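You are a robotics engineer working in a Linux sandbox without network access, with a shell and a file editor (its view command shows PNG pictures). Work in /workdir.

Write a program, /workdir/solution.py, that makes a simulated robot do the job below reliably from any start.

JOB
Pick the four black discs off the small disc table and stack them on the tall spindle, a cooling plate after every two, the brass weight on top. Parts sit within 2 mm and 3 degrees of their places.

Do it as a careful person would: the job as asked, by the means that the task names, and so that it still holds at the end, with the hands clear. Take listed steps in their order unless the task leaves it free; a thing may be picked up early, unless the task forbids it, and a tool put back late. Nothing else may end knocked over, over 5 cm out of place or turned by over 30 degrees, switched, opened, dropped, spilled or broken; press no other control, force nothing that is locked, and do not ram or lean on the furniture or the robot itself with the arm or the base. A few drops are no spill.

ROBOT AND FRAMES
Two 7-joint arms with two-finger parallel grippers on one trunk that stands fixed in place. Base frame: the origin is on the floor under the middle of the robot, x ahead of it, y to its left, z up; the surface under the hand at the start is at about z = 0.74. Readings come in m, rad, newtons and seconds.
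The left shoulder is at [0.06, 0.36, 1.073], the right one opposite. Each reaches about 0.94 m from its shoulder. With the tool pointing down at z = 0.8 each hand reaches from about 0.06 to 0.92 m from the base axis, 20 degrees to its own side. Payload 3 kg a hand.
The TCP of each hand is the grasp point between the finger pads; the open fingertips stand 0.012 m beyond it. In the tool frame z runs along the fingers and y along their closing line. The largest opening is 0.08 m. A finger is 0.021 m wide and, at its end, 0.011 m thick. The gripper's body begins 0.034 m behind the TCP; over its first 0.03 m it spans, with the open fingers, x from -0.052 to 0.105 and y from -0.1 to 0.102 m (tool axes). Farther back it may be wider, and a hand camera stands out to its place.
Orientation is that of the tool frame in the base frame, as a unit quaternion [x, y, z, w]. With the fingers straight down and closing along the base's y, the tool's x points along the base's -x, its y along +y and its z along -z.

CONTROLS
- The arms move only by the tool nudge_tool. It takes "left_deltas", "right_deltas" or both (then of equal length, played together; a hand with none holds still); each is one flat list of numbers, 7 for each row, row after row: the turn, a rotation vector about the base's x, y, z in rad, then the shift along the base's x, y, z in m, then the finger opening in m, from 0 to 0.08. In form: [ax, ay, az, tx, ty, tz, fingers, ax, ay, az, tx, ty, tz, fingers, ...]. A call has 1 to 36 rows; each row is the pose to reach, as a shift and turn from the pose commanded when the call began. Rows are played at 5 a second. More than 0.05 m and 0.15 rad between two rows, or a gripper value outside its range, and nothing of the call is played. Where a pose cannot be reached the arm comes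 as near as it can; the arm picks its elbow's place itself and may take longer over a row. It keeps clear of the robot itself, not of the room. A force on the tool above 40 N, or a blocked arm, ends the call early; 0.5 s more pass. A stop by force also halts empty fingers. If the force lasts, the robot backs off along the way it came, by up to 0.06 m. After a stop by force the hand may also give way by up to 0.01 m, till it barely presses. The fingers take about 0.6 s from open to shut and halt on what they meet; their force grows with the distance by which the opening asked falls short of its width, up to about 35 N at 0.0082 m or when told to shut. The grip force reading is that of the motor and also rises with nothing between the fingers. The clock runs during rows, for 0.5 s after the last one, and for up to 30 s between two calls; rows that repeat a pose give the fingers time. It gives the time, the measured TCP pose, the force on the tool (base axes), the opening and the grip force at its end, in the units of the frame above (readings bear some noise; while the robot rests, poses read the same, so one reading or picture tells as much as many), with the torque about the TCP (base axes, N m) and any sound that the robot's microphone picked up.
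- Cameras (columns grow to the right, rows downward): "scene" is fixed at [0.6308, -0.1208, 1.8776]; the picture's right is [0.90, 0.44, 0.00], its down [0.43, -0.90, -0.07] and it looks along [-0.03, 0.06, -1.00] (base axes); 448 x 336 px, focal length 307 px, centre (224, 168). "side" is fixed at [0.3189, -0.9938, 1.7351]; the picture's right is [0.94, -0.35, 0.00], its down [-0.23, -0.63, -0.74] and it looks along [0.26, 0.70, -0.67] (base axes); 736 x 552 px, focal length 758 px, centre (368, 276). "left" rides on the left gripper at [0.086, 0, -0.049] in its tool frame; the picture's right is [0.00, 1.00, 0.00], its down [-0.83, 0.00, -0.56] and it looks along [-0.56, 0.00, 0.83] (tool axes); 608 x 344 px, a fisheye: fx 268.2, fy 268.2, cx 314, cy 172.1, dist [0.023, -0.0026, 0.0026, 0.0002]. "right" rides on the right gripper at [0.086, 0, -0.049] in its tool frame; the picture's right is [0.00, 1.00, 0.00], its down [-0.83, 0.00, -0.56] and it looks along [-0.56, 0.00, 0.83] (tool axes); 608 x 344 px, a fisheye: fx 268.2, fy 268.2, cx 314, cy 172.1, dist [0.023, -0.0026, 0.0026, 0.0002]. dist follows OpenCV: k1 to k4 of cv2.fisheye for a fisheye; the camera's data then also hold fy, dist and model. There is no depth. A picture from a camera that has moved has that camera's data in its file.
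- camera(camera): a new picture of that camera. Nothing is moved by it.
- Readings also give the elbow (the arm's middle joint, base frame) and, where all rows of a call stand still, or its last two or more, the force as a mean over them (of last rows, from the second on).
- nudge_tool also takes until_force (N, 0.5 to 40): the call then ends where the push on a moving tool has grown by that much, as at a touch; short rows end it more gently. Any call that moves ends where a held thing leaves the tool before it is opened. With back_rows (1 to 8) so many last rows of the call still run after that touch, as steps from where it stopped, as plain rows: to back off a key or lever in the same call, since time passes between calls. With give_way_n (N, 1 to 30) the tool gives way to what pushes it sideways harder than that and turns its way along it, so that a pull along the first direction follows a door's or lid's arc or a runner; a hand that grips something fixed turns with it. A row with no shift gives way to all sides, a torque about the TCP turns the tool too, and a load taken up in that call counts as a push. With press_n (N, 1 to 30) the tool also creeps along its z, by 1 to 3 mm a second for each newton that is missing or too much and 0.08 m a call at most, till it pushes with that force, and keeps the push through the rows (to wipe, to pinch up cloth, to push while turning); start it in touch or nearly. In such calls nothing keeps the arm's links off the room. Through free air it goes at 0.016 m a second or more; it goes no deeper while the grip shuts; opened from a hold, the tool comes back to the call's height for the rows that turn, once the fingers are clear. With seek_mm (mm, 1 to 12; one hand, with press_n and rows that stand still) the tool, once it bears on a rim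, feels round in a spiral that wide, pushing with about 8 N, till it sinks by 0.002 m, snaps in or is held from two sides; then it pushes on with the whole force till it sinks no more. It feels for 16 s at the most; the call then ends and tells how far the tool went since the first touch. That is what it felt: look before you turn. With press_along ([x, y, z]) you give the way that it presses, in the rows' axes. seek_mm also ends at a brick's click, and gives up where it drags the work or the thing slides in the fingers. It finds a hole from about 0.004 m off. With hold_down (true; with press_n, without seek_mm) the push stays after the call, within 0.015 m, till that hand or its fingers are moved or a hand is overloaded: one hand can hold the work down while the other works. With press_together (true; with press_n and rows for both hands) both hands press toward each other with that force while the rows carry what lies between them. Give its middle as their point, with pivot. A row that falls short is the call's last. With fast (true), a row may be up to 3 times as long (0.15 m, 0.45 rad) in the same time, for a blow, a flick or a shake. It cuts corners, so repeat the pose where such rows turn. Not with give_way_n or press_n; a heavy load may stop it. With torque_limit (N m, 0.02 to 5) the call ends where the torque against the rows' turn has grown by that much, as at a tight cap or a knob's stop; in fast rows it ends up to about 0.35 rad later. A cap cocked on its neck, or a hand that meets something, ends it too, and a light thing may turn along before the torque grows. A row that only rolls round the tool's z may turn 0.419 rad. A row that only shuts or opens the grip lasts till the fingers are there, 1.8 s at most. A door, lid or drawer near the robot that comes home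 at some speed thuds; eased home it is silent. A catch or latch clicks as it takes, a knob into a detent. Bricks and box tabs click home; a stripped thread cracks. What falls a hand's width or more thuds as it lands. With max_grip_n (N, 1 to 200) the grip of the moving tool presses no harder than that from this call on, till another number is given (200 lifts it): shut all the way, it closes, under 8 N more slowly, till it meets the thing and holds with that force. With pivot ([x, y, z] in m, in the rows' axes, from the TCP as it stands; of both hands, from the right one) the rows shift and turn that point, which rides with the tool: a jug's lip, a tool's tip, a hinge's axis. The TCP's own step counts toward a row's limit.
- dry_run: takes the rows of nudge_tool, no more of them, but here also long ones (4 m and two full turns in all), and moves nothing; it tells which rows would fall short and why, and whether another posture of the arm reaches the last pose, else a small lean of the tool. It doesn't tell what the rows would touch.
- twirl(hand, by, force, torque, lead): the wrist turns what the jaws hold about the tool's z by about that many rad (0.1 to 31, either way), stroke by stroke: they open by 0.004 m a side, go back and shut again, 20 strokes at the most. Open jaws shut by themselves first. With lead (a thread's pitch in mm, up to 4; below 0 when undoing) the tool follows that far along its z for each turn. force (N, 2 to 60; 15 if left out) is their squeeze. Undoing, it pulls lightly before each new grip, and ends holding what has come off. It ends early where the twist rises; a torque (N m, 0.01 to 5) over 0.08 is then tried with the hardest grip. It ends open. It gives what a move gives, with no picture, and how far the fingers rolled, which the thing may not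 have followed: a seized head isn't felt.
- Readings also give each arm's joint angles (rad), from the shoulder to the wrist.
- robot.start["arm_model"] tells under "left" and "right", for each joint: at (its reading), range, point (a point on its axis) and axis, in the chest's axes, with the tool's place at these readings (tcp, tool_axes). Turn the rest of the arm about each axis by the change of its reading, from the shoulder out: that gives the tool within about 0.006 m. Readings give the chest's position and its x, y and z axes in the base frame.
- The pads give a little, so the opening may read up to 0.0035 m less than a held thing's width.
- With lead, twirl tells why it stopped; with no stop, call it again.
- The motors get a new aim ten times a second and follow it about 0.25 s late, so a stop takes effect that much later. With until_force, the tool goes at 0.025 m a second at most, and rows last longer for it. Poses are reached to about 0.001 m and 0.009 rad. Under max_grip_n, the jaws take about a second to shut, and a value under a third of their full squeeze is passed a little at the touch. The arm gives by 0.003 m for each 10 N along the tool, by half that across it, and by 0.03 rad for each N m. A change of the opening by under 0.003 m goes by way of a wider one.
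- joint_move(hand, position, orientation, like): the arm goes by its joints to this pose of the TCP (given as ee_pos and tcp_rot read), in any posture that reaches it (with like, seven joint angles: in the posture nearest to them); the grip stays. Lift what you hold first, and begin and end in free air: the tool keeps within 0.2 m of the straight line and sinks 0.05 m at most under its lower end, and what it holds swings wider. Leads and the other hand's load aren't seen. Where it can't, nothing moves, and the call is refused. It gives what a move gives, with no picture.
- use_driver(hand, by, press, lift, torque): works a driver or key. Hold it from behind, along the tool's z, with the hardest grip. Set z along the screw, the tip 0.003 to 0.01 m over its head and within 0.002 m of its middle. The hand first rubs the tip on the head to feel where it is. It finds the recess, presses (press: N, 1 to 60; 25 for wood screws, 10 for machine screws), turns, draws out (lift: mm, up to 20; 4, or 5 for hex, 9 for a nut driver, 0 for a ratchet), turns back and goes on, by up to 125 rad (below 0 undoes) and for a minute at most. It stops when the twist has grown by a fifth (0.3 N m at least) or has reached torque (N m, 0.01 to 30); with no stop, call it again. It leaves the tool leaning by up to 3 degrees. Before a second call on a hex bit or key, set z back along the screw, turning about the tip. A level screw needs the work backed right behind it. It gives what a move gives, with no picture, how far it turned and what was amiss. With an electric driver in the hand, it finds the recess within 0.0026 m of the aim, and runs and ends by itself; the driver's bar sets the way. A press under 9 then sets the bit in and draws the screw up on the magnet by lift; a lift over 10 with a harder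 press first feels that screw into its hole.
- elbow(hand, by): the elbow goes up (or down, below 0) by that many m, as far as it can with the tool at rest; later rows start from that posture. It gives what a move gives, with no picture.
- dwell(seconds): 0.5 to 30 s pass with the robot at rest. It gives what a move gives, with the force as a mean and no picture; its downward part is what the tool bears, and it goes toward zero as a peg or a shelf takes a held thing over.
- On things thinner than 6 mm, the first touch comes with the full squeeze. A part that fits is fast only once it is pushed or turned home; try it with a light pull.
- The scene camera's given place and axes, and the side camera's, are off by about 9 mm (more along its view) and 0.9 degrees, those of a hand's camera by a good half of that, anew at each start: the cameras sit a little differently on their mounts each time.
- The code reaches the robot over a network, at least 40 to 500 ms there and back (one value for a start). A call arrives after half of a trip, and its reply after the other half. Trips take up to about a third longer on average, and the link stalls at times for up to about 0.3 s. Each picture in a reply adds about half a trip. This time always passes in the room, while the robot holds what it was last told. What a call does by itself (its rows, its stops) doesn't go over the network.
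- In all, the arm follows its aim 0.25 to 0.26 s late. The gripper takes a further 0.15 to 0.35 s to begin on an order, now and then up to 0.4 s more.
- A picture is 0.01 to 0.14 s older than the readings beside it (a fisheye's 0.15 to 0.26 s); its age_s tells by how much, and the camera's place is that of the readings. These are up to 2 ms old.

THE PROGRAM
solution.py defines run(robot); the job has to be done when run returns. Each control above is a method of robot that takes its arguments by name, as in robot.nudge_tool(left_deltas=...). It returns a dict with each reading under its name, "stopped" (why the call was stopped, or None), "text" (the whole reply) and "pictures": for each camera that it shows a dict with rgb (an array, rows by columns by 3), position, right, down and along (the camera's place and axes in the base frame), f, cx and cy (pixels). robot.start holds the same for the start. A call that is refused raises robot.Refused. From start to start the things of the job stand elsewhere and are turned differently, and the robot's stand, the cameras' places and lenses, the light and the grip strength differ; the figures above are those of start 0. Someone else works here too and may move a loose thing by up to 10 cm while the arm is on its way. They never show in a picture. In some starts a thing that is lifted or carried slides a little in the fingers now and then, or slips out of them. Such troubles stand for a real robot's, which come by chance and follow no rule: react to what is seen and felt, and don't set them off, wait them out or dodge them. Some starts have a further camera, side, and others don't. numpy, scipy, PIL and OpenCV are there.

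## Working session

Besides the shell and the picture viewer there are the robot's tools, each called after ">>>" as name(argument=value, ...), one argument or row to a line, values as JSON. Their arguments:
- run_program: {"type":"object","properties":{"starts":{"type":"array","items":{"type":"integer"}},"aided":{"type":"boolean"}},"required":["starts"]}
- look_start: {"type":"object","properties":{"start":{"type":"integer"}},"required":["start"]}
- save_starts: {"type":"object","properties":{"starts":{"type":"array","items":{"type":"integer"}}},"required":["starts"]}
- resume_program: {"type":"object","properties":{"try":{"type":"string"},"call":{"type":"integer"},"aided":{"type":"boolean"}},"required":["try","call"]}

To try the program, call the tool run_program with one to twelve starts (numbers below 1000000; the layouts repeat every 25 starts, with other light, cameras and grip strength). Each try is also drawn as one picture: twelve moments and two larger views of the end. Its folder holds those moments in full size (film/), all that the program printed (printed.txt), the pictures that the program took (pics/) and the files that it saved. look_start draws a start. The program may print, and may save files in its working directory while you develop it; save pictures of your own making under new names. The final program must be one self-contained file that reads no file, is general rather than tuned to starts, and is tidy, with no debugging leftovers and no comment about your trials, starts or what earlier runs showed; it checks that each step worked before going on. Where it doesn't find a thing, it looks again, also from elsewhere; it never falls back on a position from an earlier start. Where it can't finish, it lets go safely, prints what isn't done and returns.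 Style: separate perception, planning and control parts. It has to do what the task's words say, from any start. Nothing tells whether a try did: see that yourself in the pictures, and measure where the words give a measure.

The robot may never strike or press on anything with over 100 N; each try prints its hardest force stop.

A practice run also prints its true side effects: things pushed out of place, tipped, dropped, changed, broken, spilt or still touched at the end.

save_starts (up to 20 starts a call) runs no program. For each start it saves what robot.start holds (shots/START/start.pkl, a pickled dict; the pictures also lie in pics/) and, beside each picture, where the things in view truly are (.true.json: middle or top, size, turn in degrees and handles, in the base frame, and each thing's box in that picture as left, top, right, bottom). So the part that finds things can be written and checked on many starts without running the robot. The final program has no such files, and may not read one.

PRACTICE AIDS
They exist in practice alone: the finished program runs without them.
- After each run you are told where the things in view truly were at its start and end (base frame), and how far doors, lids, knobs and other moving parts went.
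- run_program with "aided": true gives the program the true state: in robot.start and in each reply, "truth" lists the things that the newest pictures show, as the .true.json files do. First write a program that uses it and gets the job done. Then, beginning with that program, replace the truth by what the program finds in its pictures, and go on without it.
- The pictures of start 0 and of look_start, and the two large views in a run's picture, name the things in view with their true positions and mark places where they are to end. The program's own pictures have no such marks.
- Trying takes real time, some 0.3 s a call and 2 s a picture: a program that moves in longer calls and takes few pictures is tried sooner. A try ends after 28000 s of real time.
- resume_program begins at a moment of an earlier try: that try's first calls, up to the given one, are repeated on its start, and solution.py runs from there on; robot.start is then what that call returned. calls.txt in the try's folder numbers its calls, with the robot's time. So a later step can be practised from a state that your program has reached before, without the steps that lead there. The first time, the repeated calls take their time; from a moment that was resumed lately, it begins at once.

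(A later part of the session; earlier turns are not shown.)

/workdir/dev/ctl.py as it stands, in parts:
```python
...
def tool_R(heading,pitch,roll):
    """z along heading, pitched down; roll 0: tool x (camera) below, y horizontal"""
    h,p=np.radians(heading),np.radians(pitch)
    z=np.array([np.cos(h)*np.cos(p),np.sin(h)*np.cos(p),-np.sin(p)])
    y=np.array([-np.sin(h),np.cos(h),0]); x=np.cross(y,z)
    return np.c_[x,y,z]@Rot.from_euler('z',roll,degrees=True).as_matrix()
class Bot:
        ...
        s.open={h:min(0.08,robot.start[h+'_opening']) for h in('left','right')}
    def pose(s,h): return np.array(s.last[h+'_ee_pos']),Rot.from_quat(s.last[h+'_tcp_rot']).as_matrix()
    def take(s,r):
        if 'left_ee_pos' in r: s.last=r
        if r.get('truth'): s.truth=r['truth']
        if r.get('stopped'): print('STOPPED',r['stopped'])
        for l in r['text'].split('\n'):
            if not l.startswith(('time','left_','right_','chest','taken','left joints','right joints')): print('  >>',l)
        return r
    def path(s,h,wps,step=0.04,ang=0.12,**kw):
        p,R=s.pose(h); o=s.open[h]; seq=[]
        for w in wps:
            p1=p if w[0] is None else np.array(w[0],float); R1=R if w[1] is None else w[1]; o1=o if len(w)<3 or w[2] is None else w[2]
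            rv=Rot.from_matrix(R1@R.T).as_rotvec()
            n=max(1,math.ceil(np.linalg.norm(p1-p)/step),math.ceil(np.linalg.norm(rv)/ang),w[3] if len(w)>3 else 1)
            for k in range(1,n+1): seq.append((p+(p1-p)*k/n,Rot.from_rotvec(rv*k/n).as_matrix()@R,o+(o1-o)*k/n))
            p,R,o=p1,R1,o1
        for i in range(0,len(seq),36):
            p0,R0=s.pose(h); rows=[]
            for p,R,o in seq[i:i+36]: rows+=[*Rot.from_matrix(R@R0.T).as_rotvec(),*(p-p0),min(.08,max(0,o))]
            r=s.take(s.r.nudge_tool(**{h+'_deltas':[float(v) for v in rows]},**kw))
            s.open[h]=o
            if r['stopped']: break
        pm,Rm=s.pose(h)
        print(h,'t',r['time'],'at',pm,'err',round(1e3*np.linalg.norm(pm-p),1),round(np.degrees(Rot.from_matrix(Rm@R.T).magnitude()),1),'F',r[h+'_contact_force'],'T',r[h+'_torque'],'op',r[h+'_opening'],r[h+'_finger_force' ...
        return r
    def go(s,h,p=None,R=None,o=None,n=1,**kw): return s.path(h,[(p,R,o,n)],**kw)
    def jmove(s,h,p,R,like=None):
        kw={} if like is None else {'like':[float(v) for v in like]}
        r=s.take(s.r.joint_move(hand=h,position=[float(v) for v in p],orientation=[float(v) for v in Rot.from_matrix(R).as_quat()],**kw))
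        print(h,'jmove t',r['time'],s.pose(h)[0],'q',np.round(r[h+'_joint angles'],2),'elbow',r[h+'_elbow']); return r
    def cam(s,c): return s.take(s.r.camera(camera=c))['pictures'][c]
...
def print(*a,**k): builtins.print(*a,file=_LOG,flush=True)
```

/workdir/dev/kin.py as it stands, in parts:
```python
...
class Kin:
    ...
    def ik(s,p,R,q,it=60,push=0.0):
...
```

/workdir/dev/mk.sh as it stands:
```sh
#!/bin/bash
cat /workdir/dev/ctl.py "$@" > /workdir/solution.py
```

View /workdir/tmp/s.png

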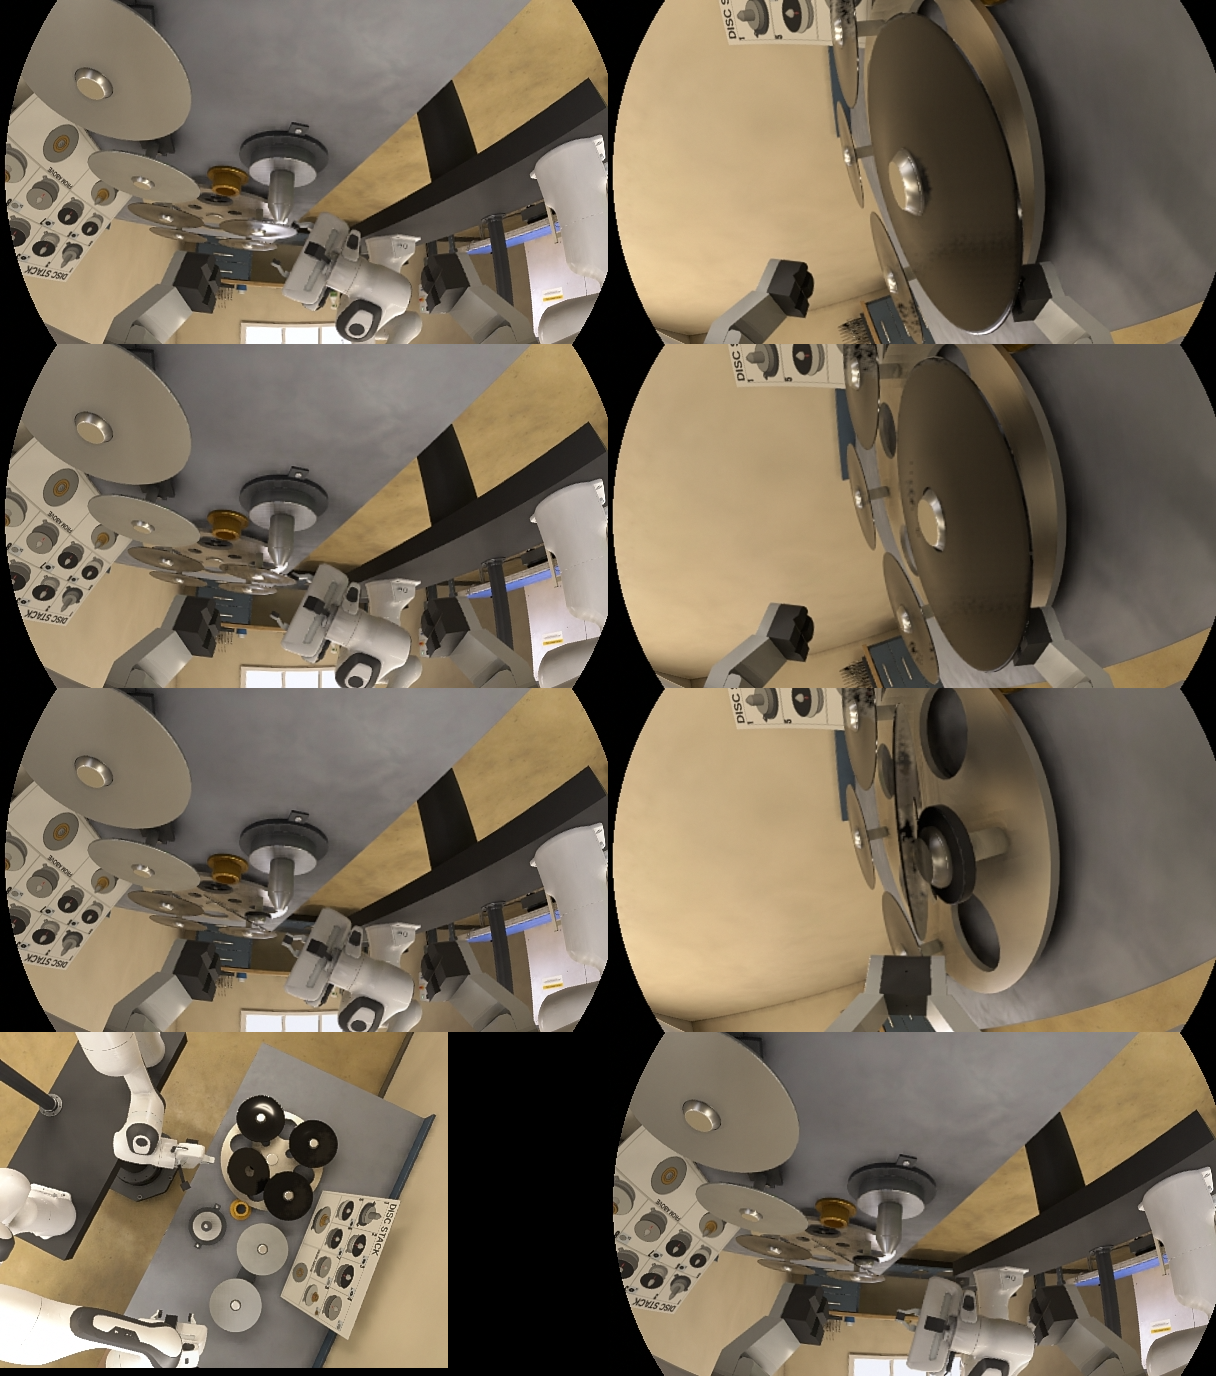

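```bash
cd /workdir; cat > tmp/e3.py <<'EOF'
def U(hd): return np.array([np.cos(np.radians(hd)),np.sin(np.radians(hd)),0])
def pad_pose(c,hd,roll,pitch,dist,z,op,zp=-0.004):
    R=tool_R(hd,pitch,roll)
    P=np.r_[c[:2],z]-dist*U(hd); up=R[:,1]*np.sign(R[2,1])
    return P+up*op/2-R[:,2]*zp,R,op
def find(b,name,near):
    ts=[t for t in b.truth if t['name']==name]
    return min(ts,key=lambda t:np.linalg.norm(np.array(t['centre'])-near)) if ts else None
def show(b,h,name,near):
    t=find(b,name,near); p,R=b.pose(h)
    if t: print('   TRUTH',t['centre'],'tilt',t['tilt'],t['foot_top_z'],'in tool',R.T@(np.array(t['centre'])-p))
def transfer(b,K,h,name,c,Rd,hd,hs,roll,S,top,seed,first,pics=(),th=30,zt=0.831):
    def tr():
        p,R=b.pose(h); show(b,h,name,p+0.08*R[:,2])
        for k in pics: b.cam(k)
    t=np.radians(th); op=2*(zt-0.808)/np.cos(t)
    pre=pad_pose(c,hd,roll,th,Rd+0.03,0.92,op)
    if first:
        q,e=K[h].ik(pre[0],pre[1],seed,80,0.02); print('ik',q,e)
        b.jmove(h,pre[0],pre[1],q)
    b.path(h,[pre,pad_pose(c,hd,roll,th,Rd+0.03,0.808,op)])
    b.path(h,[pad_pose(c,hd,roll,th,Rd,0.808,op,0.002)+(3,)]); tr()
    b.go(h,o=0); tr()
    p,R=b.pose(h)
    b.go(h,p+[0,0,0.02]+U(hd)*0.003,n=3); tr()
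    b.go(h,p+[0,0,0.045]+U(hd)*0.005,n=3); tr()
    b.path(h,[(np.r_[p[:2],0.93],R,0,3),(None,tool_R(hd,14,roll))]); b.cam('scene'); tr()
    p,R=b.pose(h); t=find(b,name,p+0.08*R[:,2]); off=R.T@(np.array(t['centre'])-p)
    if np.linalg.norm(off)>0.1: print('LOST'); b.go(h,o=0.08); return
    R=tool_R(hs,14,roll)
    b.path(h,[(np.r_[S,0.91]-R@off,R),(np.r_[S,0.86]-R@off,R,0,3)],step=0.03); tr()
    b.path(h,[(np.r_[S,0.86]-R@off,R,0,1)]); tr()
    b.path(h,[(np.r_[S,0.83]-R@off,R,0,6)],until_force=4); tr()
    b.path(h,[pad_pose(S,hs,roll,14,Rd-0.002,0.835,0.03)+(5,)]); tr()
    b.path(h,[pad_pose(S,hs,roll,18,Rd-0.002,0.815,0.08)+(6,)]); tr()
    b.path(h,[pad_pose(S,hs,roll,28,Rd,top+0.022,0.08)+(6,)]); tr()
    b.path(h,[pad_pose(S,hs,roll,28,Rd+0.03,top+0.022,0.08)+(6,)]); tr()
    b.path(h,[pad_pose(S,hs,roll,25,Rd+0.03,0.92,0.08)])
def run(robot):
    b=Bot(robot); st=robot.start
    K={h:Kin(st['arm_model'][h],np.array(st['chest position'])) for h in ('left','right')}
    S=np.array([.579,-.145])
    b.go('right',[0.62,-0.42,0.95],tool_R(110,60,0))
    transfer(b,K,'left','black disc',np.array([.579,.077]),.0875,20,10,-90,S,.774,[0.9,0.6,0,2.2,-2.,0.9,-1.9],True,('left',),20,0.83)
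    transfer(b,K,'left','black disc',np.array([.786,.077]),.0875,25,10,-90,S,.776,None,False)
    b.go('left',[0.5,0.2,1.05]); b.go('right',[0.62,-0.42,1.05],tool_R(60,60,0))
    transfer(b,K,'right','small cooling plate',np.array([.786,-.34]),.089,60,75,90,S,.778,[-0.03,0.25,-0.31,2.31,1.42,1.34,-0.95],True,('side',),20,0.83)
EOF
dev/mk.sh dev/kin.py tmp/e3.py
```

```text
(no output)
```

>>> run_program(
  starts=[0],
  aided=true,
)

```text
start 0: the program ran to its end; ended at 99 s after 74 calls; force stops 2, the hardest at 43 N; side effects: none; picture: runs/008_start0/film.png
truly, at the start (base frame, m): black disc middle [0.579, 0.284, 0.813], turned -90.0 degrees; black disc middle [0.579, 0.077, 0.813], turned -90.0 degrees; small cooling plate middle [0.786, -0.13, 0.813], turned -90.0 degrees; black disc middle [0.786, 0.284, 0.813], turned -90.0 degrees; black disc middle [0.786, 0.077, 0.813], turned -90.0 degrees; small cooling plate middle [0.786, -0.34, 0.813], turned -90.0 degrees; brass ring weight middle [0.66, -0.035, 0.757], turned -172.0 degrees
truly, at the end (base frame, m): black disc middle [0.579, 0.284, 0.813], turned -90.0 degrees; black disc middle [0.578, -0.145, 0.779], turned -92.0 degrees; small cooling plate middle [0.786, -0.13, 0.813], turned -90.0 degrees; black disc middle [0.786, 0.284, 0.813], turned -90.0 degrees; black disc middle [0.578, -0.145, 0.78], turned -105.0 degrees; small cooling plate middle [0.578, -0.145, 0.822], turned -74.0 degrees; brass ring weight middle [0.673, -0.035, 0.757], turned -180.0 degrees
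```

```bash
cd /workdir; sed -e 's/ q \[.*//' runs/008_start0/log.txt | grep -v '>>' | cut -c1-130 
```

```text
right t 4.1 at [ 0.6199 -0.42    0.9494] err 0.6 0.3 F [0.8, 0.0, 0.4] T [-0.01, -0.04, -0.02] op 0.0797 0.0
ik [ 0.9088  0.1941  0.0281  2.4048 -1.6288  1.1315 -2.152 ] 1.9412305427393208e-08
left jmove t 8.3 [0.4798 0.0415 0.9401]
left t 9.9 at [0.4787 0.0419 0.829 ] err 1.5 0.2 F [-0.7, -0.2, 0.6] T [0.0, -0.02, -0.02] op 0.0471 0.0
left t 11.2 at [0.5028 0.0469 0.8312] err 2.3 0.3 F [-0.2, -0.1, -0.4] T [0.01, 0.02, 0.0] op 0.0471 0.1
   TRUTH [0.579, 0.077, 0.813] tilt 0 [0.812, 0.814] in tool [-0.0023 -0.0111  0.0832]
left t 13.3 at [0.5038 0.0478 0.8315] err 1.4 1.0 F [0.6, 0.4, 3.5] T [0.15, -0.4, 0.06] op 0.0027 34.6
   TRUTH [0.583, 0.078, 0.817] tilt 10 [0.797, 0.837] in tool [-0.0014 -0.014   0.0848]
left t 15.0 at [0.5052 0.0487 0.8506] err 1.7 0.8 F [-0.1, 0.7, 1.4] T [0.02, -0.11, -0.03] op 0.0012 35.0
   TRUTH [0.582, 0.077, 0.822] tilt 19 [0.785, 0.859] in tool [-0.0003 -0.0009  0.0867]
left t 16.6 at [0.5091 0.0502 0.877 ] err 1.0 0.3 F [0.7, -0.6, -0.3] T [-0.01, 0.05, -0.01] op 0.0012 35.0
   TRUTH [0.584, 0.079, 0.847] tilt 20 [0.807, 0.886] in tool [-0.0014  0.0006  0.0857]
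left t 18.5 at [0.5037 0.0467 0.9303] err 1.1 0.5 F [-0.3, -0.9, 0.2] T [-0.02, 0.02, -0.03] op 0.0012 34.8
   TRUTH [0.582, 0.077, 0.908] tilt 14 [0.88, 0.937] in tool [-0.0014  0.0017  0.0868]
left t 21.9 at [ 0.4942 -0.1606  0.8821] err 2.5 0.3 F [0.6, 0.5, -0.1] T [-0.03, 0.06, 0.0] op 0.0012 35.3
   TRUTH [0.577, -0.145, 0.861] tilt 14 [0.832, 0.889] in tool [-0.0014  0.      0.0868]
left t 23.2 at [ 0.4988 -0.1605  0.8825] err 2.2 0.4 F [0.3, 1.0, -0.8] T [0.0, 0.08, -0.04] op 0.0012 35.6
   TRUTH [0.582, -0.145, 0.861] tilt 14 [0.832, 0.889] in tool [-0.0011  0.0002  0.0873]
left t 25.4 at [ 0.4976 -0.1621  0.8525] err 1.5 0.4 F [0.1, -0.5, -0.1] T [-0.01, 0.01, 0.02] op 0.0012 35.1
   TRUTH [0.58, -0.145, 0.831] tilt 14 [0.803, 0.859] in tool [-0.0021  0.0004  0.0868]
left t 27.5 at [ 0.5019 -0.1591  0.8494] err 1.0 0.5 F [-0.2, -0.8, -0.3] T [0.01, 0.02, -0.03] op 0.0295 0.1
   TRUTH [0.579, -0.145, 0.824] tilt 20 [0.784, 0.865] in tool [0.     0.0054 0.0822]
left t 29.8 at [ 0.5102 -0.1565  0.8513] err 0.9 0.6 F [0.5, -0.3, 0.2] T [0.0, -0.01, -0.02] op 0.0795 0.0
   TRUTH [0.579, -0.145, 0.824] tilt 20 [0.784, 0.865] in tool [0.0005 0.0052 0.0747]
left t 32.1 at [ 0.5157 -0.1564  0.8305] err 1.4 0.2 F [-0.7, 0.0, -0.3] T [-0.02, -0.03, -0.04] op 0.0795 0.0
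   TRUTH [0.579, -0.145, 0.824] tilt 20 [0.784, 0.865] in tool [-0.0004 -0.0246  0.0598]
left t 34.3 at [ 0.4854 -0.1611  0.8282] err 1.3 0.2 F [0.8, 1.0, -0.1] T [0.01, -0.01, -0.02] op 0.0795 0.0
   TRUTH [0.579, -0.145, 0.824] tilt 20 [0.784, 0.865] in tool [ 0.0002 -0.041   0.0858]
left t 36.2 at [ 0.4849 -0.1609  0.9562] err 2.3 0.4 F [0.5, 0.6, 0.4] T [0.0, 0.03, -0.01] op 0.0795 0.1
STOPPED stopped in row 11 (left hand): the force on the tool passed its limit at 40 N (the readings are from after the stop); the 
left t 39.3 at [0.6934 0.0326 0.8436] err 14.8 0.2 F [-1.4, 0.2, 0.8] T [-0.08, 0.14, -0.06] op 0.0534 0.1
left t 40.6 at [0.7138 0.0401 0.8395] err 9.5 2.5 F [-6.2, -3.0, 15.9] T [-1.09, 1.4, -0.25] op 0.0534 0.0
   TRUTH [0.787, 0.077, 0.813] tilt 0 [0.812, 0.814] in tool [-0.0033 -0.0214  0.0834]
left t 42.4 at [0.7161 0.0406 0.8397] err 2.4 0.4 F [-7.2, -3.2, 17.2] T [-0.86, 1.05, -0.16] op 0.0037 34.5
   TRUTH [0.792, 0.079, 0.818] tilt 13 [0.791, 0.845] in tool [-0.0038 -0.0266  0.0836]
left t 43.7 at [0.722  0.0474 0.8525] err 9.6 3.0 F [0.2, 0.3, 3.1] T [0.13, -0.3, 0.0] op 0.0017 34.5
   TRUTH [0.795, 0.084, 0.82] tilt 21 [0.777, 0.863] in tool [-0.0021 -0.0114  0.0871]
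left t 45.0 at [0.7194 0.0425 0.884 ] err 1.4 0.9 F [0.1, 0.3, -0.8] T [-0.05, 0.05, 0.04] op 0.001 35.1
   TRUTH [0.788, 0.076, 0.839] tilt 30 [0.779, 0.898] in tool [-0.0012  0.0008  0.0886]
left t 46.9 at [0.7158 0.0394 0.9304] err 1.3 0.3 F [-0.3, 0.2, 0.0] T [-0.02, 0.08, -0.02] op 0.001 34.9
   TRUTH [0.793, 0.079, 0.908] tilt 14 [0.879, 0.938] in tool [-0.0029  0.0011  0.0896]
left t 50.8 at [ 0.4955 -0.1606  0.8831] err 2.7 0.2 F [-0.4, 0.0, 0.1] T [0.0, 0.03, 0.0] op 0.001 35.0
   TRUTH [0.582, -0.144, 0.86] tilt 14 [0.83, 0.89] in tool [-0.0017  0.0013  0.091 ]
left t 51.7 at [ 0.4937 -0.1639  0.8835] err 1.4 0.3 F [-0.3, -0.2, 0.1] T [-0.02, 0.09, -0.05] op 0.001 35.3
   TRUTH [0.581, -0.146, 0.86] tilt 15 [0.83, 0.89] in tool [-0.0021  0.0011  0.0921]
left t 53.7 at [ 0.4941 -0.1634  0.8517] err 1.1 0.1 F [-0.1, -0.1, -0.5] T [0.0, 0.04, 0.03] op 0.001 35.0
   TRUTH [0.58, -0.146, 0.829] tilt 15 [0.799, 0.859] in tool [-0.0023  0.0007  0.0905]
left t 55.4 at [ 0.5006 -0.1588  0.8492] err 1.7 0.4 F [1.5, -0.4, -0.5] T [-0.01, -0.01, 0.0] op 0.0301 0.0
   TRUTH [0.579, -0.145, 0.824] tilt 18 [0.788, 0.859] in tool [0.     0.0057 0.0833]
left t 57.4 at [ 0.5119 -0.1554  0.8505] err 2.4 0.3 F [-0.3, 0.1, 1.0] T [0.01, 0.01, 0.02] op 0.0797 0.1
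   TRUTH [0.579, -0.145, 0.824] tilt 18 [0.788, 0.859] in tool [0.0013 0.0042 0.0728]
left t 59.5 at [ 0.5138 -0.1584  0.831 ] err 2.3 0.3 F [-0.5, -0.4, 0.1] T [-0.04, -0.02, 0.01] op 0.0797 0.0
   TRUTH [0.578, -0.145, 0.775] tilt 0 [0.774, 0.776] in tool [-0.0017  0.0186  0.0842]
left t 61.4 at [ 0.4863 -0.1615  0.8319] err 1.1 0.3 F [-0.4, 0.6, 0.1] T [0.02, 0.02, -0.02] op 0.0797 0.0
   TRUTH [0.578, -0.145, 0.775] tilt 0 [0.774, 0.776] in tool [0.     0.0064 0.109 ]
left t 62.9 at [ 0.4813 -0.1602  0.9558] err 3.0 0.5 F [0.2, 1.0, 0.1] T [-0.03, -0.03, -0.01] op 0.0797 0.0
left t 65.8 at [0.5003 0.1999 1.0483] err 1.7 0.3 F [0.4, 0.1, -0.1] T [-0.02, -0.02, 0.02] op 0.0797 0.0
right t 68.3 at [ 0.6191 -0.4199  1.0505] err 1.0 0.3 F [0.1, 0.2, -0.3] T [-0.03, -0.02, 0.02] op 0.0797 0.1
ik [-0.1952  0.5822 -0.1782  1.8141  1.5197  1.2692 -0.7704] 4.873636869334687e-07
right jmove t 70.4 [ 0.7331 -0.4321  0.941 ]
right t 72.0 at [ 0.7315 -0.4328  0.8295] err 1.2 0.3 F [0.2, 0.0, 0.4] T [-0.05, 0.01, -0.02] op 0.0471 0.0
right t 73.3 at [ 0.7443 -0.4126  0.8284] err 2.4 0.1 F [-0.5, 0.5, -0.1] T [0.01, 0.01, 0.01] op 0.0471 0.0
   TRUTH [0.786, -0.34, 0.813] tilt 0 [0.812, 0.815] in tool [0.0003 0.0141 0.0839]
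right t 75.4 at [ 0.7453 -0.411   0.8314] err 3.5 0.9 F [-0.4, -0.1, 4.0] T [0.34, -0.23, 0.04] op 0.0049 35.3
   TRUTH [0.787, -0.338, 0.817] tilt 8 [0.799, 0.836] in tool [0.0004 0.0139 0.0842]
right t 77.0 at [ 0.7478 -0.4098  0.8488] err 3.1 0.2 F [1.6, 2.2, 1.9] T [0.29, -0.23, -0.09] op 0.0029 35.6
   TRUTH [0.788, -0.337, 0.822] tilt 18 [0.783, 0.861] in tool [0.0018 0.002  0.0873]
right t 78.7 at [ 0.7462 -0.4082  0.8782] err 2.9 1.1 F [-0.2, -0.7, -2.4] T [-0.14, 0.05, -0.02] op 0.0026 35.4
   TRUTH [0.787, -0.336, 0.847] tilt 21 [0.802, 0.891] in tool [ 0.0008 -0.0005  0.0886]
right t 80.8 at [ 0.744  -0.4106  0.9285] err 2.0 0.3 F [-0.4, -0.4, -1.8] T [-0.12, 0.08, -0.03] op 0.0026 35.1
   TRUTH [0.786, -0.336, 0.906] tilt 14 [0.875, 0.938] in tool [ 0.0006 -0.0014  0.0885]
right t 84.6 at [ 0.5598 -0.2273  0.8832] err 2.4 0.4 F [0.7, 0.5, -1.7] T [-0.13, 0.03, -0.01] op 0.0026 35.2
   TRUTH [0.581, -0.146, 0.862] tilt 14 [0.83, 0.894] in tool [ 0.0009 -0.0006  0.0866]
right t 85.8 at [ 0.5579 -0.2285  0.8834] err 1.1 0.4 F [0.1, 0.8, -1.3] T [-0.18, 0.05, 0.02] op 0.0026 34.6
   TRUTH [0.577, -0.147, 0.861] tilt 15 [0.828, 0.893] in tool [ 0.0022 -0.0014  0.0866]
right t 88.2 at [ 0.5576 -0.226   0.8522] err 1.9 0.3 F [1.0, 3.8, -1.3] T [-0.07, 0.0, -0.08] op 0.0026 35.1
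   TRUTH [0.578, -0.144, 0.831] tilt 14 [0.799, 0.862] in tool [ 0.0018 -0.0001  0.0871]
right t 90.2 at [ 0.5577 -0.2219  0.8498] err 1.4 0.1 F [0.3, 0.2, 0.9] T [0.0, 0.03, 0.0] op 0.0304 0.0
   TRUTH [0.578, -0.144, 0.825] tilt 18 [0.786, 0.864] in tool [ 0.0006 -0.0045  0.0841]
right t 92.5 at [ 0.5593 -0.2146  0.8497] err 2.8 0.3 F [0.6, -1.0, 0.8] T [0.03, 0.03, 0.0] op 0.0798 0.1
   TRUTH [0.578, -0.144, 0.825] tilt 18 [0.786, 0.864] in tool [ 0.0001 -0.0009  0.0771]
right t 94.8 at [ 0.5628 -0.209   0.8415] err 8.1 0.3 F [-2.8, -2.3, 22.2] T [-0.29, 0.27, 0.15] op 0.0774 0.0
   TRUTH [0.578, -0.145, 0.809] tilt 2 [0.804, 0.814] in tool [0.0018 0.0022 0.0733]
STOPPED stopped in row 6 (right hand): the force on the tool passed its limit at 43 N (the readings are from after the stop); the 
right t 96.9 at [ 0.5628 -0.2139  0.8429] err 27.7 3.4 F [-2.6, 0.0, 9.6] T [0.02, 0.17, 0.0] op 0.0738 0.2
   TRUTH [0.578, -0.144, 0.81] tilt 2 [0.805, 0.815] in tool [0.003  0.0001 0.0787]
right t 98.6 at [ 0.5547 -0.2397  0.9498] err 4.9 0.6 F [0.6, 1.0, 0.6] T [0.04, -0.02, 0.02] op 0.0801 0.0
```

```bash
cd /workdir; python3 - <<'EOF'
s=open('dev/ctl.py').read()
s=s.replace("    def pose(s,h):","        s.cmd={h:s.pose(h) for h in('left','right')}\n    def pose(s,h):")
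s=s.replace("p,R=s.pose(h); o=s.open[h]; seq=[]","p,R=s.cmd[h]; o=s.open[h]; seq=[]")
s=s.replace("p0,R0=s.pose(h); rows=[]","p0,R0=s.cmd[h]; rows=[]")
s=s.replace("            if r['stopped']: break","            s.cmd[h]=(p,R)\n            if r['stopped']: s.cmd[h]=s.pose(h); break")
s=s.replace("        print(h,'jmove","        s.cmd[h]=(np.array(p),R)\n        print(h,'jmove")
s=s.replace("round(1e3*np.linalg.norm(pm-p),1)","np.round(1e3*(pm-p),1)")
s=s.replace("if not l.startswith(('time',","if not l.startswith(('stopped','time',")
open('dev/ctl.py','w').write(s)
s=open('tmp/e3.py').read()
s=s.replace("0.808,op,0.002)","0.808,op,-0.008)").replace("p,R=b.pose(h)\n    b.go","p,R=b.cmd[h]\n    b.go")
a=s.index("    R=tool_R(hs,14,roll)"); e=s.index("def run")
s=s[:a]+'''    R=tool_R(hs,10,roll)
    b.path(h,[(np.r_[S,0.91]-R@off,R),(np.r_[S,0.86]-R@off,R,0,3)],step=0.03); tr()
    t=find(b,name,np.r_[S,0.86]); S2=S+(S-t['centre'][:2])
    b.path(h,[(np.r_[S2,0.86]-R@off,R,0,1)]); tr()
    b.path(h,[(np.r_[S2,0.823]-R@off,R,0,6)],until_force=6); tr()
    z=b.cmd[h][0][2]
    b.go(h,o=0.012); tr()
    b.path(h,[pad_pose(S,hs,roll,12,Rd-0.002,z-0.015,0.03)+(3,)]); tr()
    b.path(h,[pad_pose(S,hs,roll,14,Rd-0.002,z-0.027,0.055)+(3,)]); tr()
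    b.path(h,[pad_pose(S,hs,roll,18,Rd-0.002,z-0.038,0.08)+(3,)]); tr()
    b.path(h,[pad_pose(S,hs,roll,28,Rd,top+0.022,0.08)+(6,)]); tr()
    b.path(h,[pad_pose(S,hs,roll,28,Rd+0.03,top+0.022,0.08)+(6,)]); tr()
    b.path(h,[pad_pose(S,hs,roll,25,Rd+0.03,0.92,0.08)]); b.cam('scene'); print([(t['centre'],t['tilt']) for t in b.truth if np.linalg.norm(t['centre'][:2]-S)<0.05])
'''+s[e:]
s=s.replace("np.array([.786,.077]),.0875,25,10","np.array([.579,.284]),.0875,35,10").replace("S=np.array([.579,-.145])","S=np.array([.5785,-.145])").replace("('left',),20","(),20").replace("('side',),20","(),20")
s=s.replace("p,R=b.pose(h); show(b,h,name,p+0.08*R[:,2])","p,R=b.pose(h); show(b,h,name,p+0.08*R[:,2]+[0,0,0.3])")
open('tmp/e3.py','w').write(s)
EOF
dev/mk.sh dev/kin.py tmp/e3.py
```

```text
(no output)
```

>>> run_program(
  starts=[0],
  aided=true,
)

```text
start 0: the program ran to its end; ended at 99 s after 59 calls; force stops 0; side effects: none; picture: runs/009_start0/film.png
truly, at the start (base frame, m): black disc middle [0.579, 0.284, 0.813], turned -90.0 degrees; black disc middle [0.579, 0.077, 0.813], turned -90.0 degrees; small cooling plate middle [0.786, -0.13, 0.813], turned -90.0 degrees; black disc middle [0.786, 0.284, 0.813], turned -90.0 degrees; black disc middle [0.786, 0.077, 0.813], turned -90.0 degrees; small cooling plate middle [0.786, -0.34, 0.813], turned -90.0 degrees; brass ring weight middle [0.66, -0.035, 0.757], turned -172.0 degrees
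truly, at the end (base frame, m): black disc middle [0.578, -0.145, 0.776], turned -115.0 degrees; black disc middle [0.578, -0.145, 0.775], turned -96.0 degrees; small cooling plate middle [0.786, -0.13, 0.813], turned -90.0 degrees; black disc middle [0.786, 0.284, 0.813], turned -90.0 degrees; black disc middle [0.786, 0.077, 0.813], turned -90.0 degrees; small cooling plate middle [0.578, -0.145, 0.818], turned -75.0 degrees; brass ring weight middle [0.66, -0.035, 0.757], turned -172.0 degrees
```

```bash
cd /workdir; d=$(ls -d runs/*|tail -1); sed -e 's/ q \[.*//; s/ T \[[^]]*\]//; s/TRUTH/ /' $d/log.txt | tr '\n' '~' | sed 's/~   / /g' | tr '~' '\n' | sed 's/  */ /g' | cut -c1-200
```

```text
right t 4.1 at [ 0.6199 -0.42 0.9494] err [-0.1 0. -0.6] 0.3 F [0.8, 0.0, 0.4] op 0.0797 0.0
ik [ 0.9088 0.1941 0.0281 2.4048 -1.6288 1.1315 -2.152 ] 1.9412305427393208e-08
left jmove t 8.3 [0.4796 0.0414 0.9401]
left t 10.3 at [0.478 0.0424 0.8283] err [-1.6 1.6 -0.3] 0.1 F [-1.0, -0.5, 0.6] op 0.0471 0.0
left t 11.6 at [0.5112 0.052 0.8278] err [-0.2 -0.4 0.5] 0.2 F [-0.4, -0.3, -0.4] op 0.0471 0.1 [0.579, 0.077, 0.813] tilt 0 [0.812, 0.814] in tool [-0.0002 -0.0109 0.0729]
left t 13.1 at [0.5126 0.0527 0.832 ] err [1.2 0.3 4.7] 1.4 F [-0.4, 0.4, 6.0] op 0.0041 34.3 [0.583, 0.078, 0.817] tilt 10 [0.797, 0.838] in tool [ 0.0002 -0.0096 0.0757]
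left t 14.4 at [0.5137 0.0529 0.8476] err [-0.5 -0.5 0.3] 0.1 F [0.8, 0.1, 2.2] op 0.0009 35.3 [0.582, 0.077, 0.823] tilt 19 [0.785, 0.86] in tool [ 0.0006 -0.0016 0.0765]
left t 15.8 at [0.5164 0.0539 0.8709] err [ 0.3 -0.2 -1.4] 0.4 F [-0.2, -0.4, -0.6] op 0.0007 35.1 [0.583, 0.078, 0.845] tilt 20 [0.806, 0.885] in tool [-0.0001 -0.0003 0.0754]
left t 17.3 at [0.5114 0.0538 0.9291] err [ 0. 1.4 -0.9] 0.3 F [0.3, 0.6, -0.3] op 0.0007 34.7 [0.581, 0.078, 0.91] tilt 14 [0.882, 0.939] in tool [0.0008 0.0004 0.0761]
left t 20.3 at [ 0.502 -0.158 0.874] err [-2.6 -0.8 0.3] 0.2 F [-0.3, 0.5, 0.0] op 0.0007 34.8 [0.577, -0.144, 0.861] tilt 10 [0.84, 0.881] in tool [-0.0005 -0.0005 0.0774]
left t 21.2 at [ 0.5046 -0.1575 0.8735] err [-1.5 0.7 -0.2] 0.3 F [1.0, -0.4, -0.7] op 0.0007 34.6 [0.579, -0.145, 0.86] tilt 10 [0.839, 0.88] in tool [0.001 0. 0.0766]
STOPPED stopped in row 6 (left hand): the force on the tool changed by as much as was asked; the commanded pose now lies on the row's line, as far along as the tool got
left t 23.8 at [ 0.5053 -0.1572 0.8401] err [-0.8 1. 3.4] 0.4 F [-0.7, -0.6, -0.1] op 0.0007 34.9 [0.579, -0.145, 0.826] tilt 10 [0.806, 0.846] in tool [0.0013 0.0011 0.076 ]
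left t 25.1 at [ 0.5069 -0.1577 0.8401] err [ 1.6 -0.5 0. ] 0.5 F [-0.9, 1.0, 0.7] op 0.0121 0.7 [0.578, -0.145, 0.82] tilt 10 [0.799, 0.841] in tool [-0.0003 0.0075 0.0746]
left t 26.5 at [ 0.5026 -0.1601 0.8389] err [ 1.4 -1.5 -0. ] 0.3 F [0.1, -0.4, 1.0] op 0.03 0.0 [0.578, -0.145, 0.809] tilt 11 [0.786, 0.832] in tool [-0.0021 0.0131 0.0814]
left t 27.8 at [ 0.5049 -0.1574 0.839 ] err [0.2 0.6 0.2] 0.4 F [-0.8, -0.3, 0.2] op 0.0555 0.2 [0.578, -0.145, 0.809] tilt 11 [0.786, 0.832] in tool [-0. 0.0114 0.0792]
left t 29.2 at [ 0.5112 -0.1581 0.8384] err [ 1. -1.1 -0.5] 0.3 F [0.0, 0.5, -0.1] op 0.0799 0.0 [0.578, -0.145, 0.809] tilt 11 [0.786, 0.832] in tool [-0.0015 0.0067 0.0738]
left t 31.1 at [ 0.5153 -0.1578 0.83 ] err [ 1. -1.5 0.6] 0.4 F [0.7, 0.1, 0.0] op 0.0799 0.1 [0.578, -0.145, 0.809] tilt 11 [0.786, 0.832] in tool [-0.0022 -0.0116 0.0663]
left t 33.0 at [ 0.4854 -0.1626 0.828 ] err [ 0.6 -1.1 -1.4] 0.4 F [0.5, 0.6, -0.4] op 0.0799 0.1 [0.578, -0.145, 0.809] tilt 11 [0.786, 0.832] in tool [-0.0018 -0.0276 0.0921]
left t 34.5 at [ 0.4853 -0.1616 0.957 ] err [2.3 0.2 2.4] 0.8 F [0.0, 0.1, -0.2] op 0.0799 0.0
[([0.578, -0.145, 0.809], 11)]
left t 38.2 at [0.498 0.2248 0.8286] err [ 1.5 -1.4 -0.4] 0.1 F [-0.4, 0.4, -0.1] op 0.0528 0.2
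left t 39.5 at [0.5246 0.2451 0.8263] err [ 0.7 -0.3 -0.7] 0.3 F [-0.2, -0.9, -0.3] op 0.0528 0.1 [0.579, 0.284, 0.813] tilt 0 [0.812, 0.814] in tool [-0.001 -0.0221 0.0645]
left t 40.9 at [0.5246 0.2443 0.8298] err [ 0.7 -1.1 2.8] 1.5 F [0.8, -0.3, 8.6] op 0.0087 34.8 [0.583, 0.286, 0.817] tilt 10 [0.795, 0.84] in tool [-0.001 -0.0231 0.0691]
left t 42.2 at [0.5299 0.2469 0.8493] err [ 3.6 -0.2 2.3] 1.7 F [4.1, 3.2, 6.9] op 0.0028 35.0 [0.584, 0.287, 0.822] tilt 22 [0.776, 0.869] in tool [-0.0019 -0.0079 0.0722]
left t 43.5 at [0.5278 0.2454 0.8722] err [-0.2 -2.9 0.2] 0.4 F [0.4, 0.5, -1.4] op 0.0009 35.1 [0.579, 0.283, 0.835] tilt 30 [0.774, 0.897] in tool [-0.0019 0.0002 0.0736]
left t 45.5 at [0.5247 0.2448 0.9297] err [ 0.8 -0.6 -0.3] 0.8 F [-0.5, -0.5, -0.5] op 0.0009 35.2 [0.582, 0.285, 0.912] tilt 14 [0.88, 0.943] in tool [-0.0006 -0.0002 0.0722]
left t 49.9 at [ 0.5102 -0.1594 0.8734] err [ 1.7 -1.4 1.1] 0.2 F [-0.4, 0.3, -0.8] op 0.0009 34.9 [0.581, -0.146, 0.86] tilt 10 [0.838, 0.882] in tool [-0.0012 0.0007 0.0733]
left t 50.9 at [ 0.5083 -0.1571 0.8719] err [ 2.3 -0.1 -0.4] 0.2 F [0.6, 1.0, 0.3] op 0.0009 34.8 [0.578, -0.145, 0.86] tilt 10 [0.838, 0.882] in tool [-0.0001 -0.0006 0.0717]
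left t 53.1 at [ 0.5079 -0.158 0.8345] err [ 1.9 -1. -0.8] 0.5 F [0.8, -1.2, 1.6] op 0.0009 34.8 [0.578, -0.144, 0.823] tilt 10 [0.802, 0.845] in tool [-0.0022 -0.0008 0.0724]
left t 54.7 at [ 0.5076 -0.1573 0.8356] err [ 1.6 -0.3 0.3] 0.5 F [0.2, -0.3, -0.5] op 0.012 0.4 [0.578, -0.145, 0.814] tilt 13 [0.786, 0.841] in tool [-0.0004 0.0086 0.0742]
left t 56.0 at [ 0.5016 -0.1593 0.833 ] err [ 0.4 -0.7 -1.1] 0.5 F [-0.4, -0.5, -0.3] op 0.03 0.0 [0.578, -0.145, 0.814] tilt 12 [0.787, 0.841] in tool [-0.0014 0.0023 0.08 ]
left t 57.4 at [ 0.5063 -0.1591 0.8333] err [ 1.6 -1.1 -0.7] 0.5 F [0.0, 1.0, 0.2] op 0.055 0.1 [0.578, -0.145, 0.814] tilt 12 [0.787, 0.841] in tool [-0.002 0.0007 0.0755]
left t 58.7 at [ 0.5105 -0.1591 0.8334] err [ 0.3 -2.1 -0.7] 0.5 F [-0.4, 0.1, -1.0] op 0.0799 0.0 [0.578, -0.145, 0.814] tilt 12 [0.787, 0.841] in tool [-0.0027 -0.0029 0.0715]
left t 60.6 at [ 0.5147 -0.1584 0.8318] err [ 0.4 -2.1 0.4] 0.4 F [-0.5, 0.0, -0.4] op 0.0799 0.1 [0.578, -0.145, 0.814] tilt 12 [0.787, 0.841] in tool [-0.0026 -0.0147 0.0654]
left t 62.6 at [ 0.4862 -0.1635 0.8315] err [ 1.4 -2. 0.1] 0.5 F [0.2, -0.3, 0.7] op 0.0799 0.1 [0.578, -0.145, 0.814] tilt 12 [0.787, 0.841] in tool [-0.0031 -0.0285 0.0908]
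left t 64.1 at [ 0.4831 -0.1617 0.9548] err [0.1 0.1 0.2] 0.5 F [1.0, 0.0, -0.1] op 0.0799 0.1
[([0.578, -0.145, 0.814], 12), ([0.578, -0.145, 0.775], 0)]
left t 67.2 at [0.4995 0.1991 1.0491] err [-0.5 -0.9 -0.9] 0.6 F [0.5, -0.6, 0.4] op 0.0799 0.0
right t 69.5 at [ 0.6205 -0.4195 1.0493] err [ 0.5 0.5 -0.7] 0.2 F [0.2, 0.4, -0.7] op 0.0797 0.0
ik [-0.1952 0.5822 -0.1782 1.8141 1.5197 1.2692 -0.7704] 4.873636869334687e-07
right jmove t 71.6 [ 0.7323 -0.4331 0.9409]
right t 74.1 at [ 0.7322 -0.4313 0.8278] err [-0.2 1.6 -0.8] 0.2 F [-0.8, -0.4, -0.4] op 0.0472 0.2
right t 75.4 at [ 0.7497 -0.4035 0.8274] err [0.4 0.1 0.1] 0.1 F [0.9, 0.3, 0.3] op 0.0472 0.1 [0.786, -0.34, 0.813] tilt 0 [0.812, 0.815] in tool [0.0004 0.0115 0.0737]
right t 77.0 at [ 0.7498 -0.4041 0.832 ] err [ 0.5 -0.5 4.7] 1.3 F [0.1, 0.0, 6.3] op 0.0061 35.7 [0.788, -0.337, 0.818] tilt 10 [0.796, 0.84] in tool [0.0003 0.0115 0.0776]
right t 78.3 at [ 0.7508 -0.3997 0.8469] err [ 0. 1.3 -0.4] 0.5 F [1.0, 1.6, 1.8] op 0.0031 35.0 [0.788, -0.337, 0.823] tilt 19 [0.782, 0.863] in tool [-0.0011 0.0018 0.0767]
right t 79.6 at [ 0.7526 -0.3989 0.8722] err [ 0.8 0.4 -0.1] 0.4 F [-0.1, 0.3, -1.7] op 0.0027 35.1 [0.788, -0.337, 0.845] tilt 20 [0.801, 0.889] in tool [ 0.0003 -0.0006 0.0763]
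right t 81.3 at [ 0.7486 -0.4038 0.9296] err [-0.7 -0.2 -0.4] 0.3 F [0.2, 0.3, -2.1] op 0.0027 35.1 [0.786, -0.339, 0.911] tilt 14 [0.88, 0.941] in tool [0. 0.0001 0.0771]
right t 84.7 at [ 0.5587 -0.2189 0.8756] err [-0.2 -0.5 2.3] 0.3 F [0.0, -0.7, -1.7] op 0.0027 35.1 [0.578, -0.145, 0.861] tilt 10 [0.837, 0.884] in tool [ 0.0007 -0.001 0.0778]
right t 85.7 at [ 0.5587 -0.2191 0.8751] err [-0.7 -0.7 1.8] 0.3 F [0.5, 0.2, -0.2] op 0.0027 34.2 [0.579, -0.146, 0.86] tilt 10 [0.837, 0.883] in tool [-0.0005 -0.0015 0.0773]
right t 87.8 at [ 0.5595 -0.2186 0.837 ] err [ 0.1 -0.2 0.7] 0.4 F [-1.4, 1.6, 0.5] op 0.0027 34.8 [0.578, -0.145, 0.824] tilt 10 [0.801, 0.846] in tool [0.0007 0.0001 0.077 ]
right t 89.2 at [ 0.5574 -0.2189 0.8356] err [-2. -0.5 -0.7] 0.3 F [0.1, -2.1, -2.9] op 0.0124 1.4 [0.578, -0.145, 0.818] tilt 10 [0.795, 0.84] in tool [-0.0004 -0.0039 0.0786]
right t 90.5 at [ 0.5576 -0.2222 0.8356] err [-0.2 0. 0.5] 0.3 F [0.1, 0.0, -0.5] op 0.0295 0.0 [0.578, -0.145, 0.818] tilt 10 [0.795, 0.84] in tool [ 0.0006 -0.0007 0.0818]
right t 91.8 at [ 0.5595 -0.2188 0.8343] err [ 0.8 0.1 -0.7] 0.4 F [0.6, 0.9, 0.2] op 0.0547 0.1 [0.578, -0.145, 0.818] tilt 10 [0.795, 0.84] in tool [0.0015 0.0024 0.0778]
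right t 93.3 at [ 0.5585 -0.2134 0.8366] err [-1.7 0. 1.5] 0.2 F [-0.2, 0.1, 1.3] op 0.0802 0.0 [0.578, -0.145, 0.818] tilt 10 [0.795, 0.84] in tool [-0.0011 0.0043 0.0734]
right t 95.2 at [ 0.5608 -0.2102 0.8338] err [-0.4 -0.8 0.4] 0.4 F [0.6, -0.7, -0.1] op 0.0802 0.1 [0.578, -0.145, 0.818] tilt 10 [0.795, 0.84] in tool [0.0003 0.0173 0.067 ]
right t 97.2 at [ 0.5534 -0.2376 0.8318] err [-0.1 0.8 -1.6] 0.4 F [0.6, -0.6, -0.8] op 0.0802 0.1 [0.578, -0.145, 0.818] tilt 10 [0.795, 0.84] in tool [0.0003 0.0323 0.0913]
right t 98.7 at [ 0.5538 -0.2422 0.9546] err [ 0.8 -2.1 0. ] 0.2 F [-0.1, -1.7, -0.5] op 0.0802 0.0
[([0.578, -0.145, 0.776], 0), ([0.578, -0.145, 0.775], 0), ([0.578, -0.145, 0.818], 10)]
```

```bash
cd /workdir; python3 - <<'EOF'
s=open('tmp/e3.py').read()
a=s.index("    z=b.cmd[h][0][2]"); e=s.index("; b.cam('scene'); print([")
s=s[:a]+'''    def tip(a,z,pitch,op):
        R=tool_R(hs,pitch,roll); up=R[:,1]*np.sign(R[2,1])
        return np.r_[S2,z]-(Rd-a)*U(hs)-up*op/2-R[:,2]*0.012,R,op
    b.go(h,o=0.012); tr()
    b.path(h,[tip(0.022,0.825,30,0.02)+(4,)]); tr()
    for k in (1,2,3):
        f=k/3; b.path(h,[tip(0.022+0.003*f,0.825+f*(top+0.026-0.825),30+20*f,0.024)+(2,)]); tr()
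    b.path(h,[tip(0.019,top+0.023,51,0.024)+(2,)]); tr()
    b.path(h,[tip(0.013,top+0.02,52,0.024)+(2,)]); tr()
    b.path(h,[tip(0.013,top+0.009,53,0.024)+(3,)]); tr()
    b.path(h,[tip(-0.02,top+0.03,50,0.024),tip(-0.02,0.93,30,0.04)])'''+s[e:]
s=s.replace("b.go(h,p+[0,0,0.02]+U(hd)*0.003,n=3); tr()","b.go(h,p+[0,0,0.02],tool_R(hd,min(th,20),roll),n=3); tr()").replace("b.go(h,p+[0,0,0.045]+U(hd)*0.005,n=3); tr()","b.go(h,p+[0,0,0.045],n=3)").replace("(np.r_[p[:2],0.93],R,0,3)","(np.r_[p[:2],0.93],None,0,3)")
s=s.replace("    b.go('left',[0.5,0.2,1.05])","""    transfer(b,K,'left','black disc',np.array([.786,.284]),.0875,35,10,-90,S,.778,None,False,(),35,0.826)
    b.go('left',[0.5,0.2,1.05])""").replace("90,S,.778,[-0.03","90,S,.780,[-0.03")
open('tmp/e3.py','w').write(s)
EOF
dev/mk.sh dev/kin.py tmp/e3.py
cat > dev/lg.sh <<'EOF'
#!/bin/bash
d=$(ls -d /workdir/runs/*|tail -1); sed -e 's/ q \[.*//; s/ T \[[^]]*\]//; s/TRUTH/ /; s/ err \[[^]]*\] [0-9.]*//; s/; the commanded pose.*//' $d/log.txt | tr '\n' '~' | sed 's/~   / /g' | tr '~' '\n' | sed 's/  */ /g' | cut -c1-200
EOF
chmod +x dev/lg.sh
```

```text
(no output)
```

>>> run_program(
  starts=[0],
  aided=true,
)

```text
start 0: the program ran to its end; ended at 135 s after 85 calls; force stops 1, the hardest at 40 N; side effects: none; picture: runs/010_start0/film.png
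truly, at the start (base frame, m): black disc middle [0.579, 0.284, 0.813], turned -90.0 degrees; black disc middle [0.579, 0.077, 0.813], turned -90.0 degrees; small cooling plate middle [0.786, -0.13, 0.813], turned -90.0 degrees; black disc middle [0.786, 0.284, 0.813], turned -90.0 degrees; black disc middle [0.786, 0.077, 0.813], turned -90.0 degrees; small cooling plate middle [0.786, -0.34, 0.813], turned -90.0 degrees; brass ring weight middle [0.66, -0.035, 0.757], turned -172.0 degrees
truly, at the end (base frame, m): black disc middle [0.578, -0.145, 0.776], turned -115.0 degrees; black disc middle [0.578, -0.145, 0.775], turned -94.0 degrees; small cooling plate middle [0.786, -0.13, 0.813], turned -90.0 degrees; black disc middle [0.578, -0.145, 0.778], turned -112.0 degrees; black disc middle [0.786, 0.077, 0.813], turned -90.0 degrees; small cooling plate middle [0.578, -0.145, 0.78], turned -76.0 degrees; brass ring weight middle [0.66, -0.035, 0.757], turned -172.0 degrees
```

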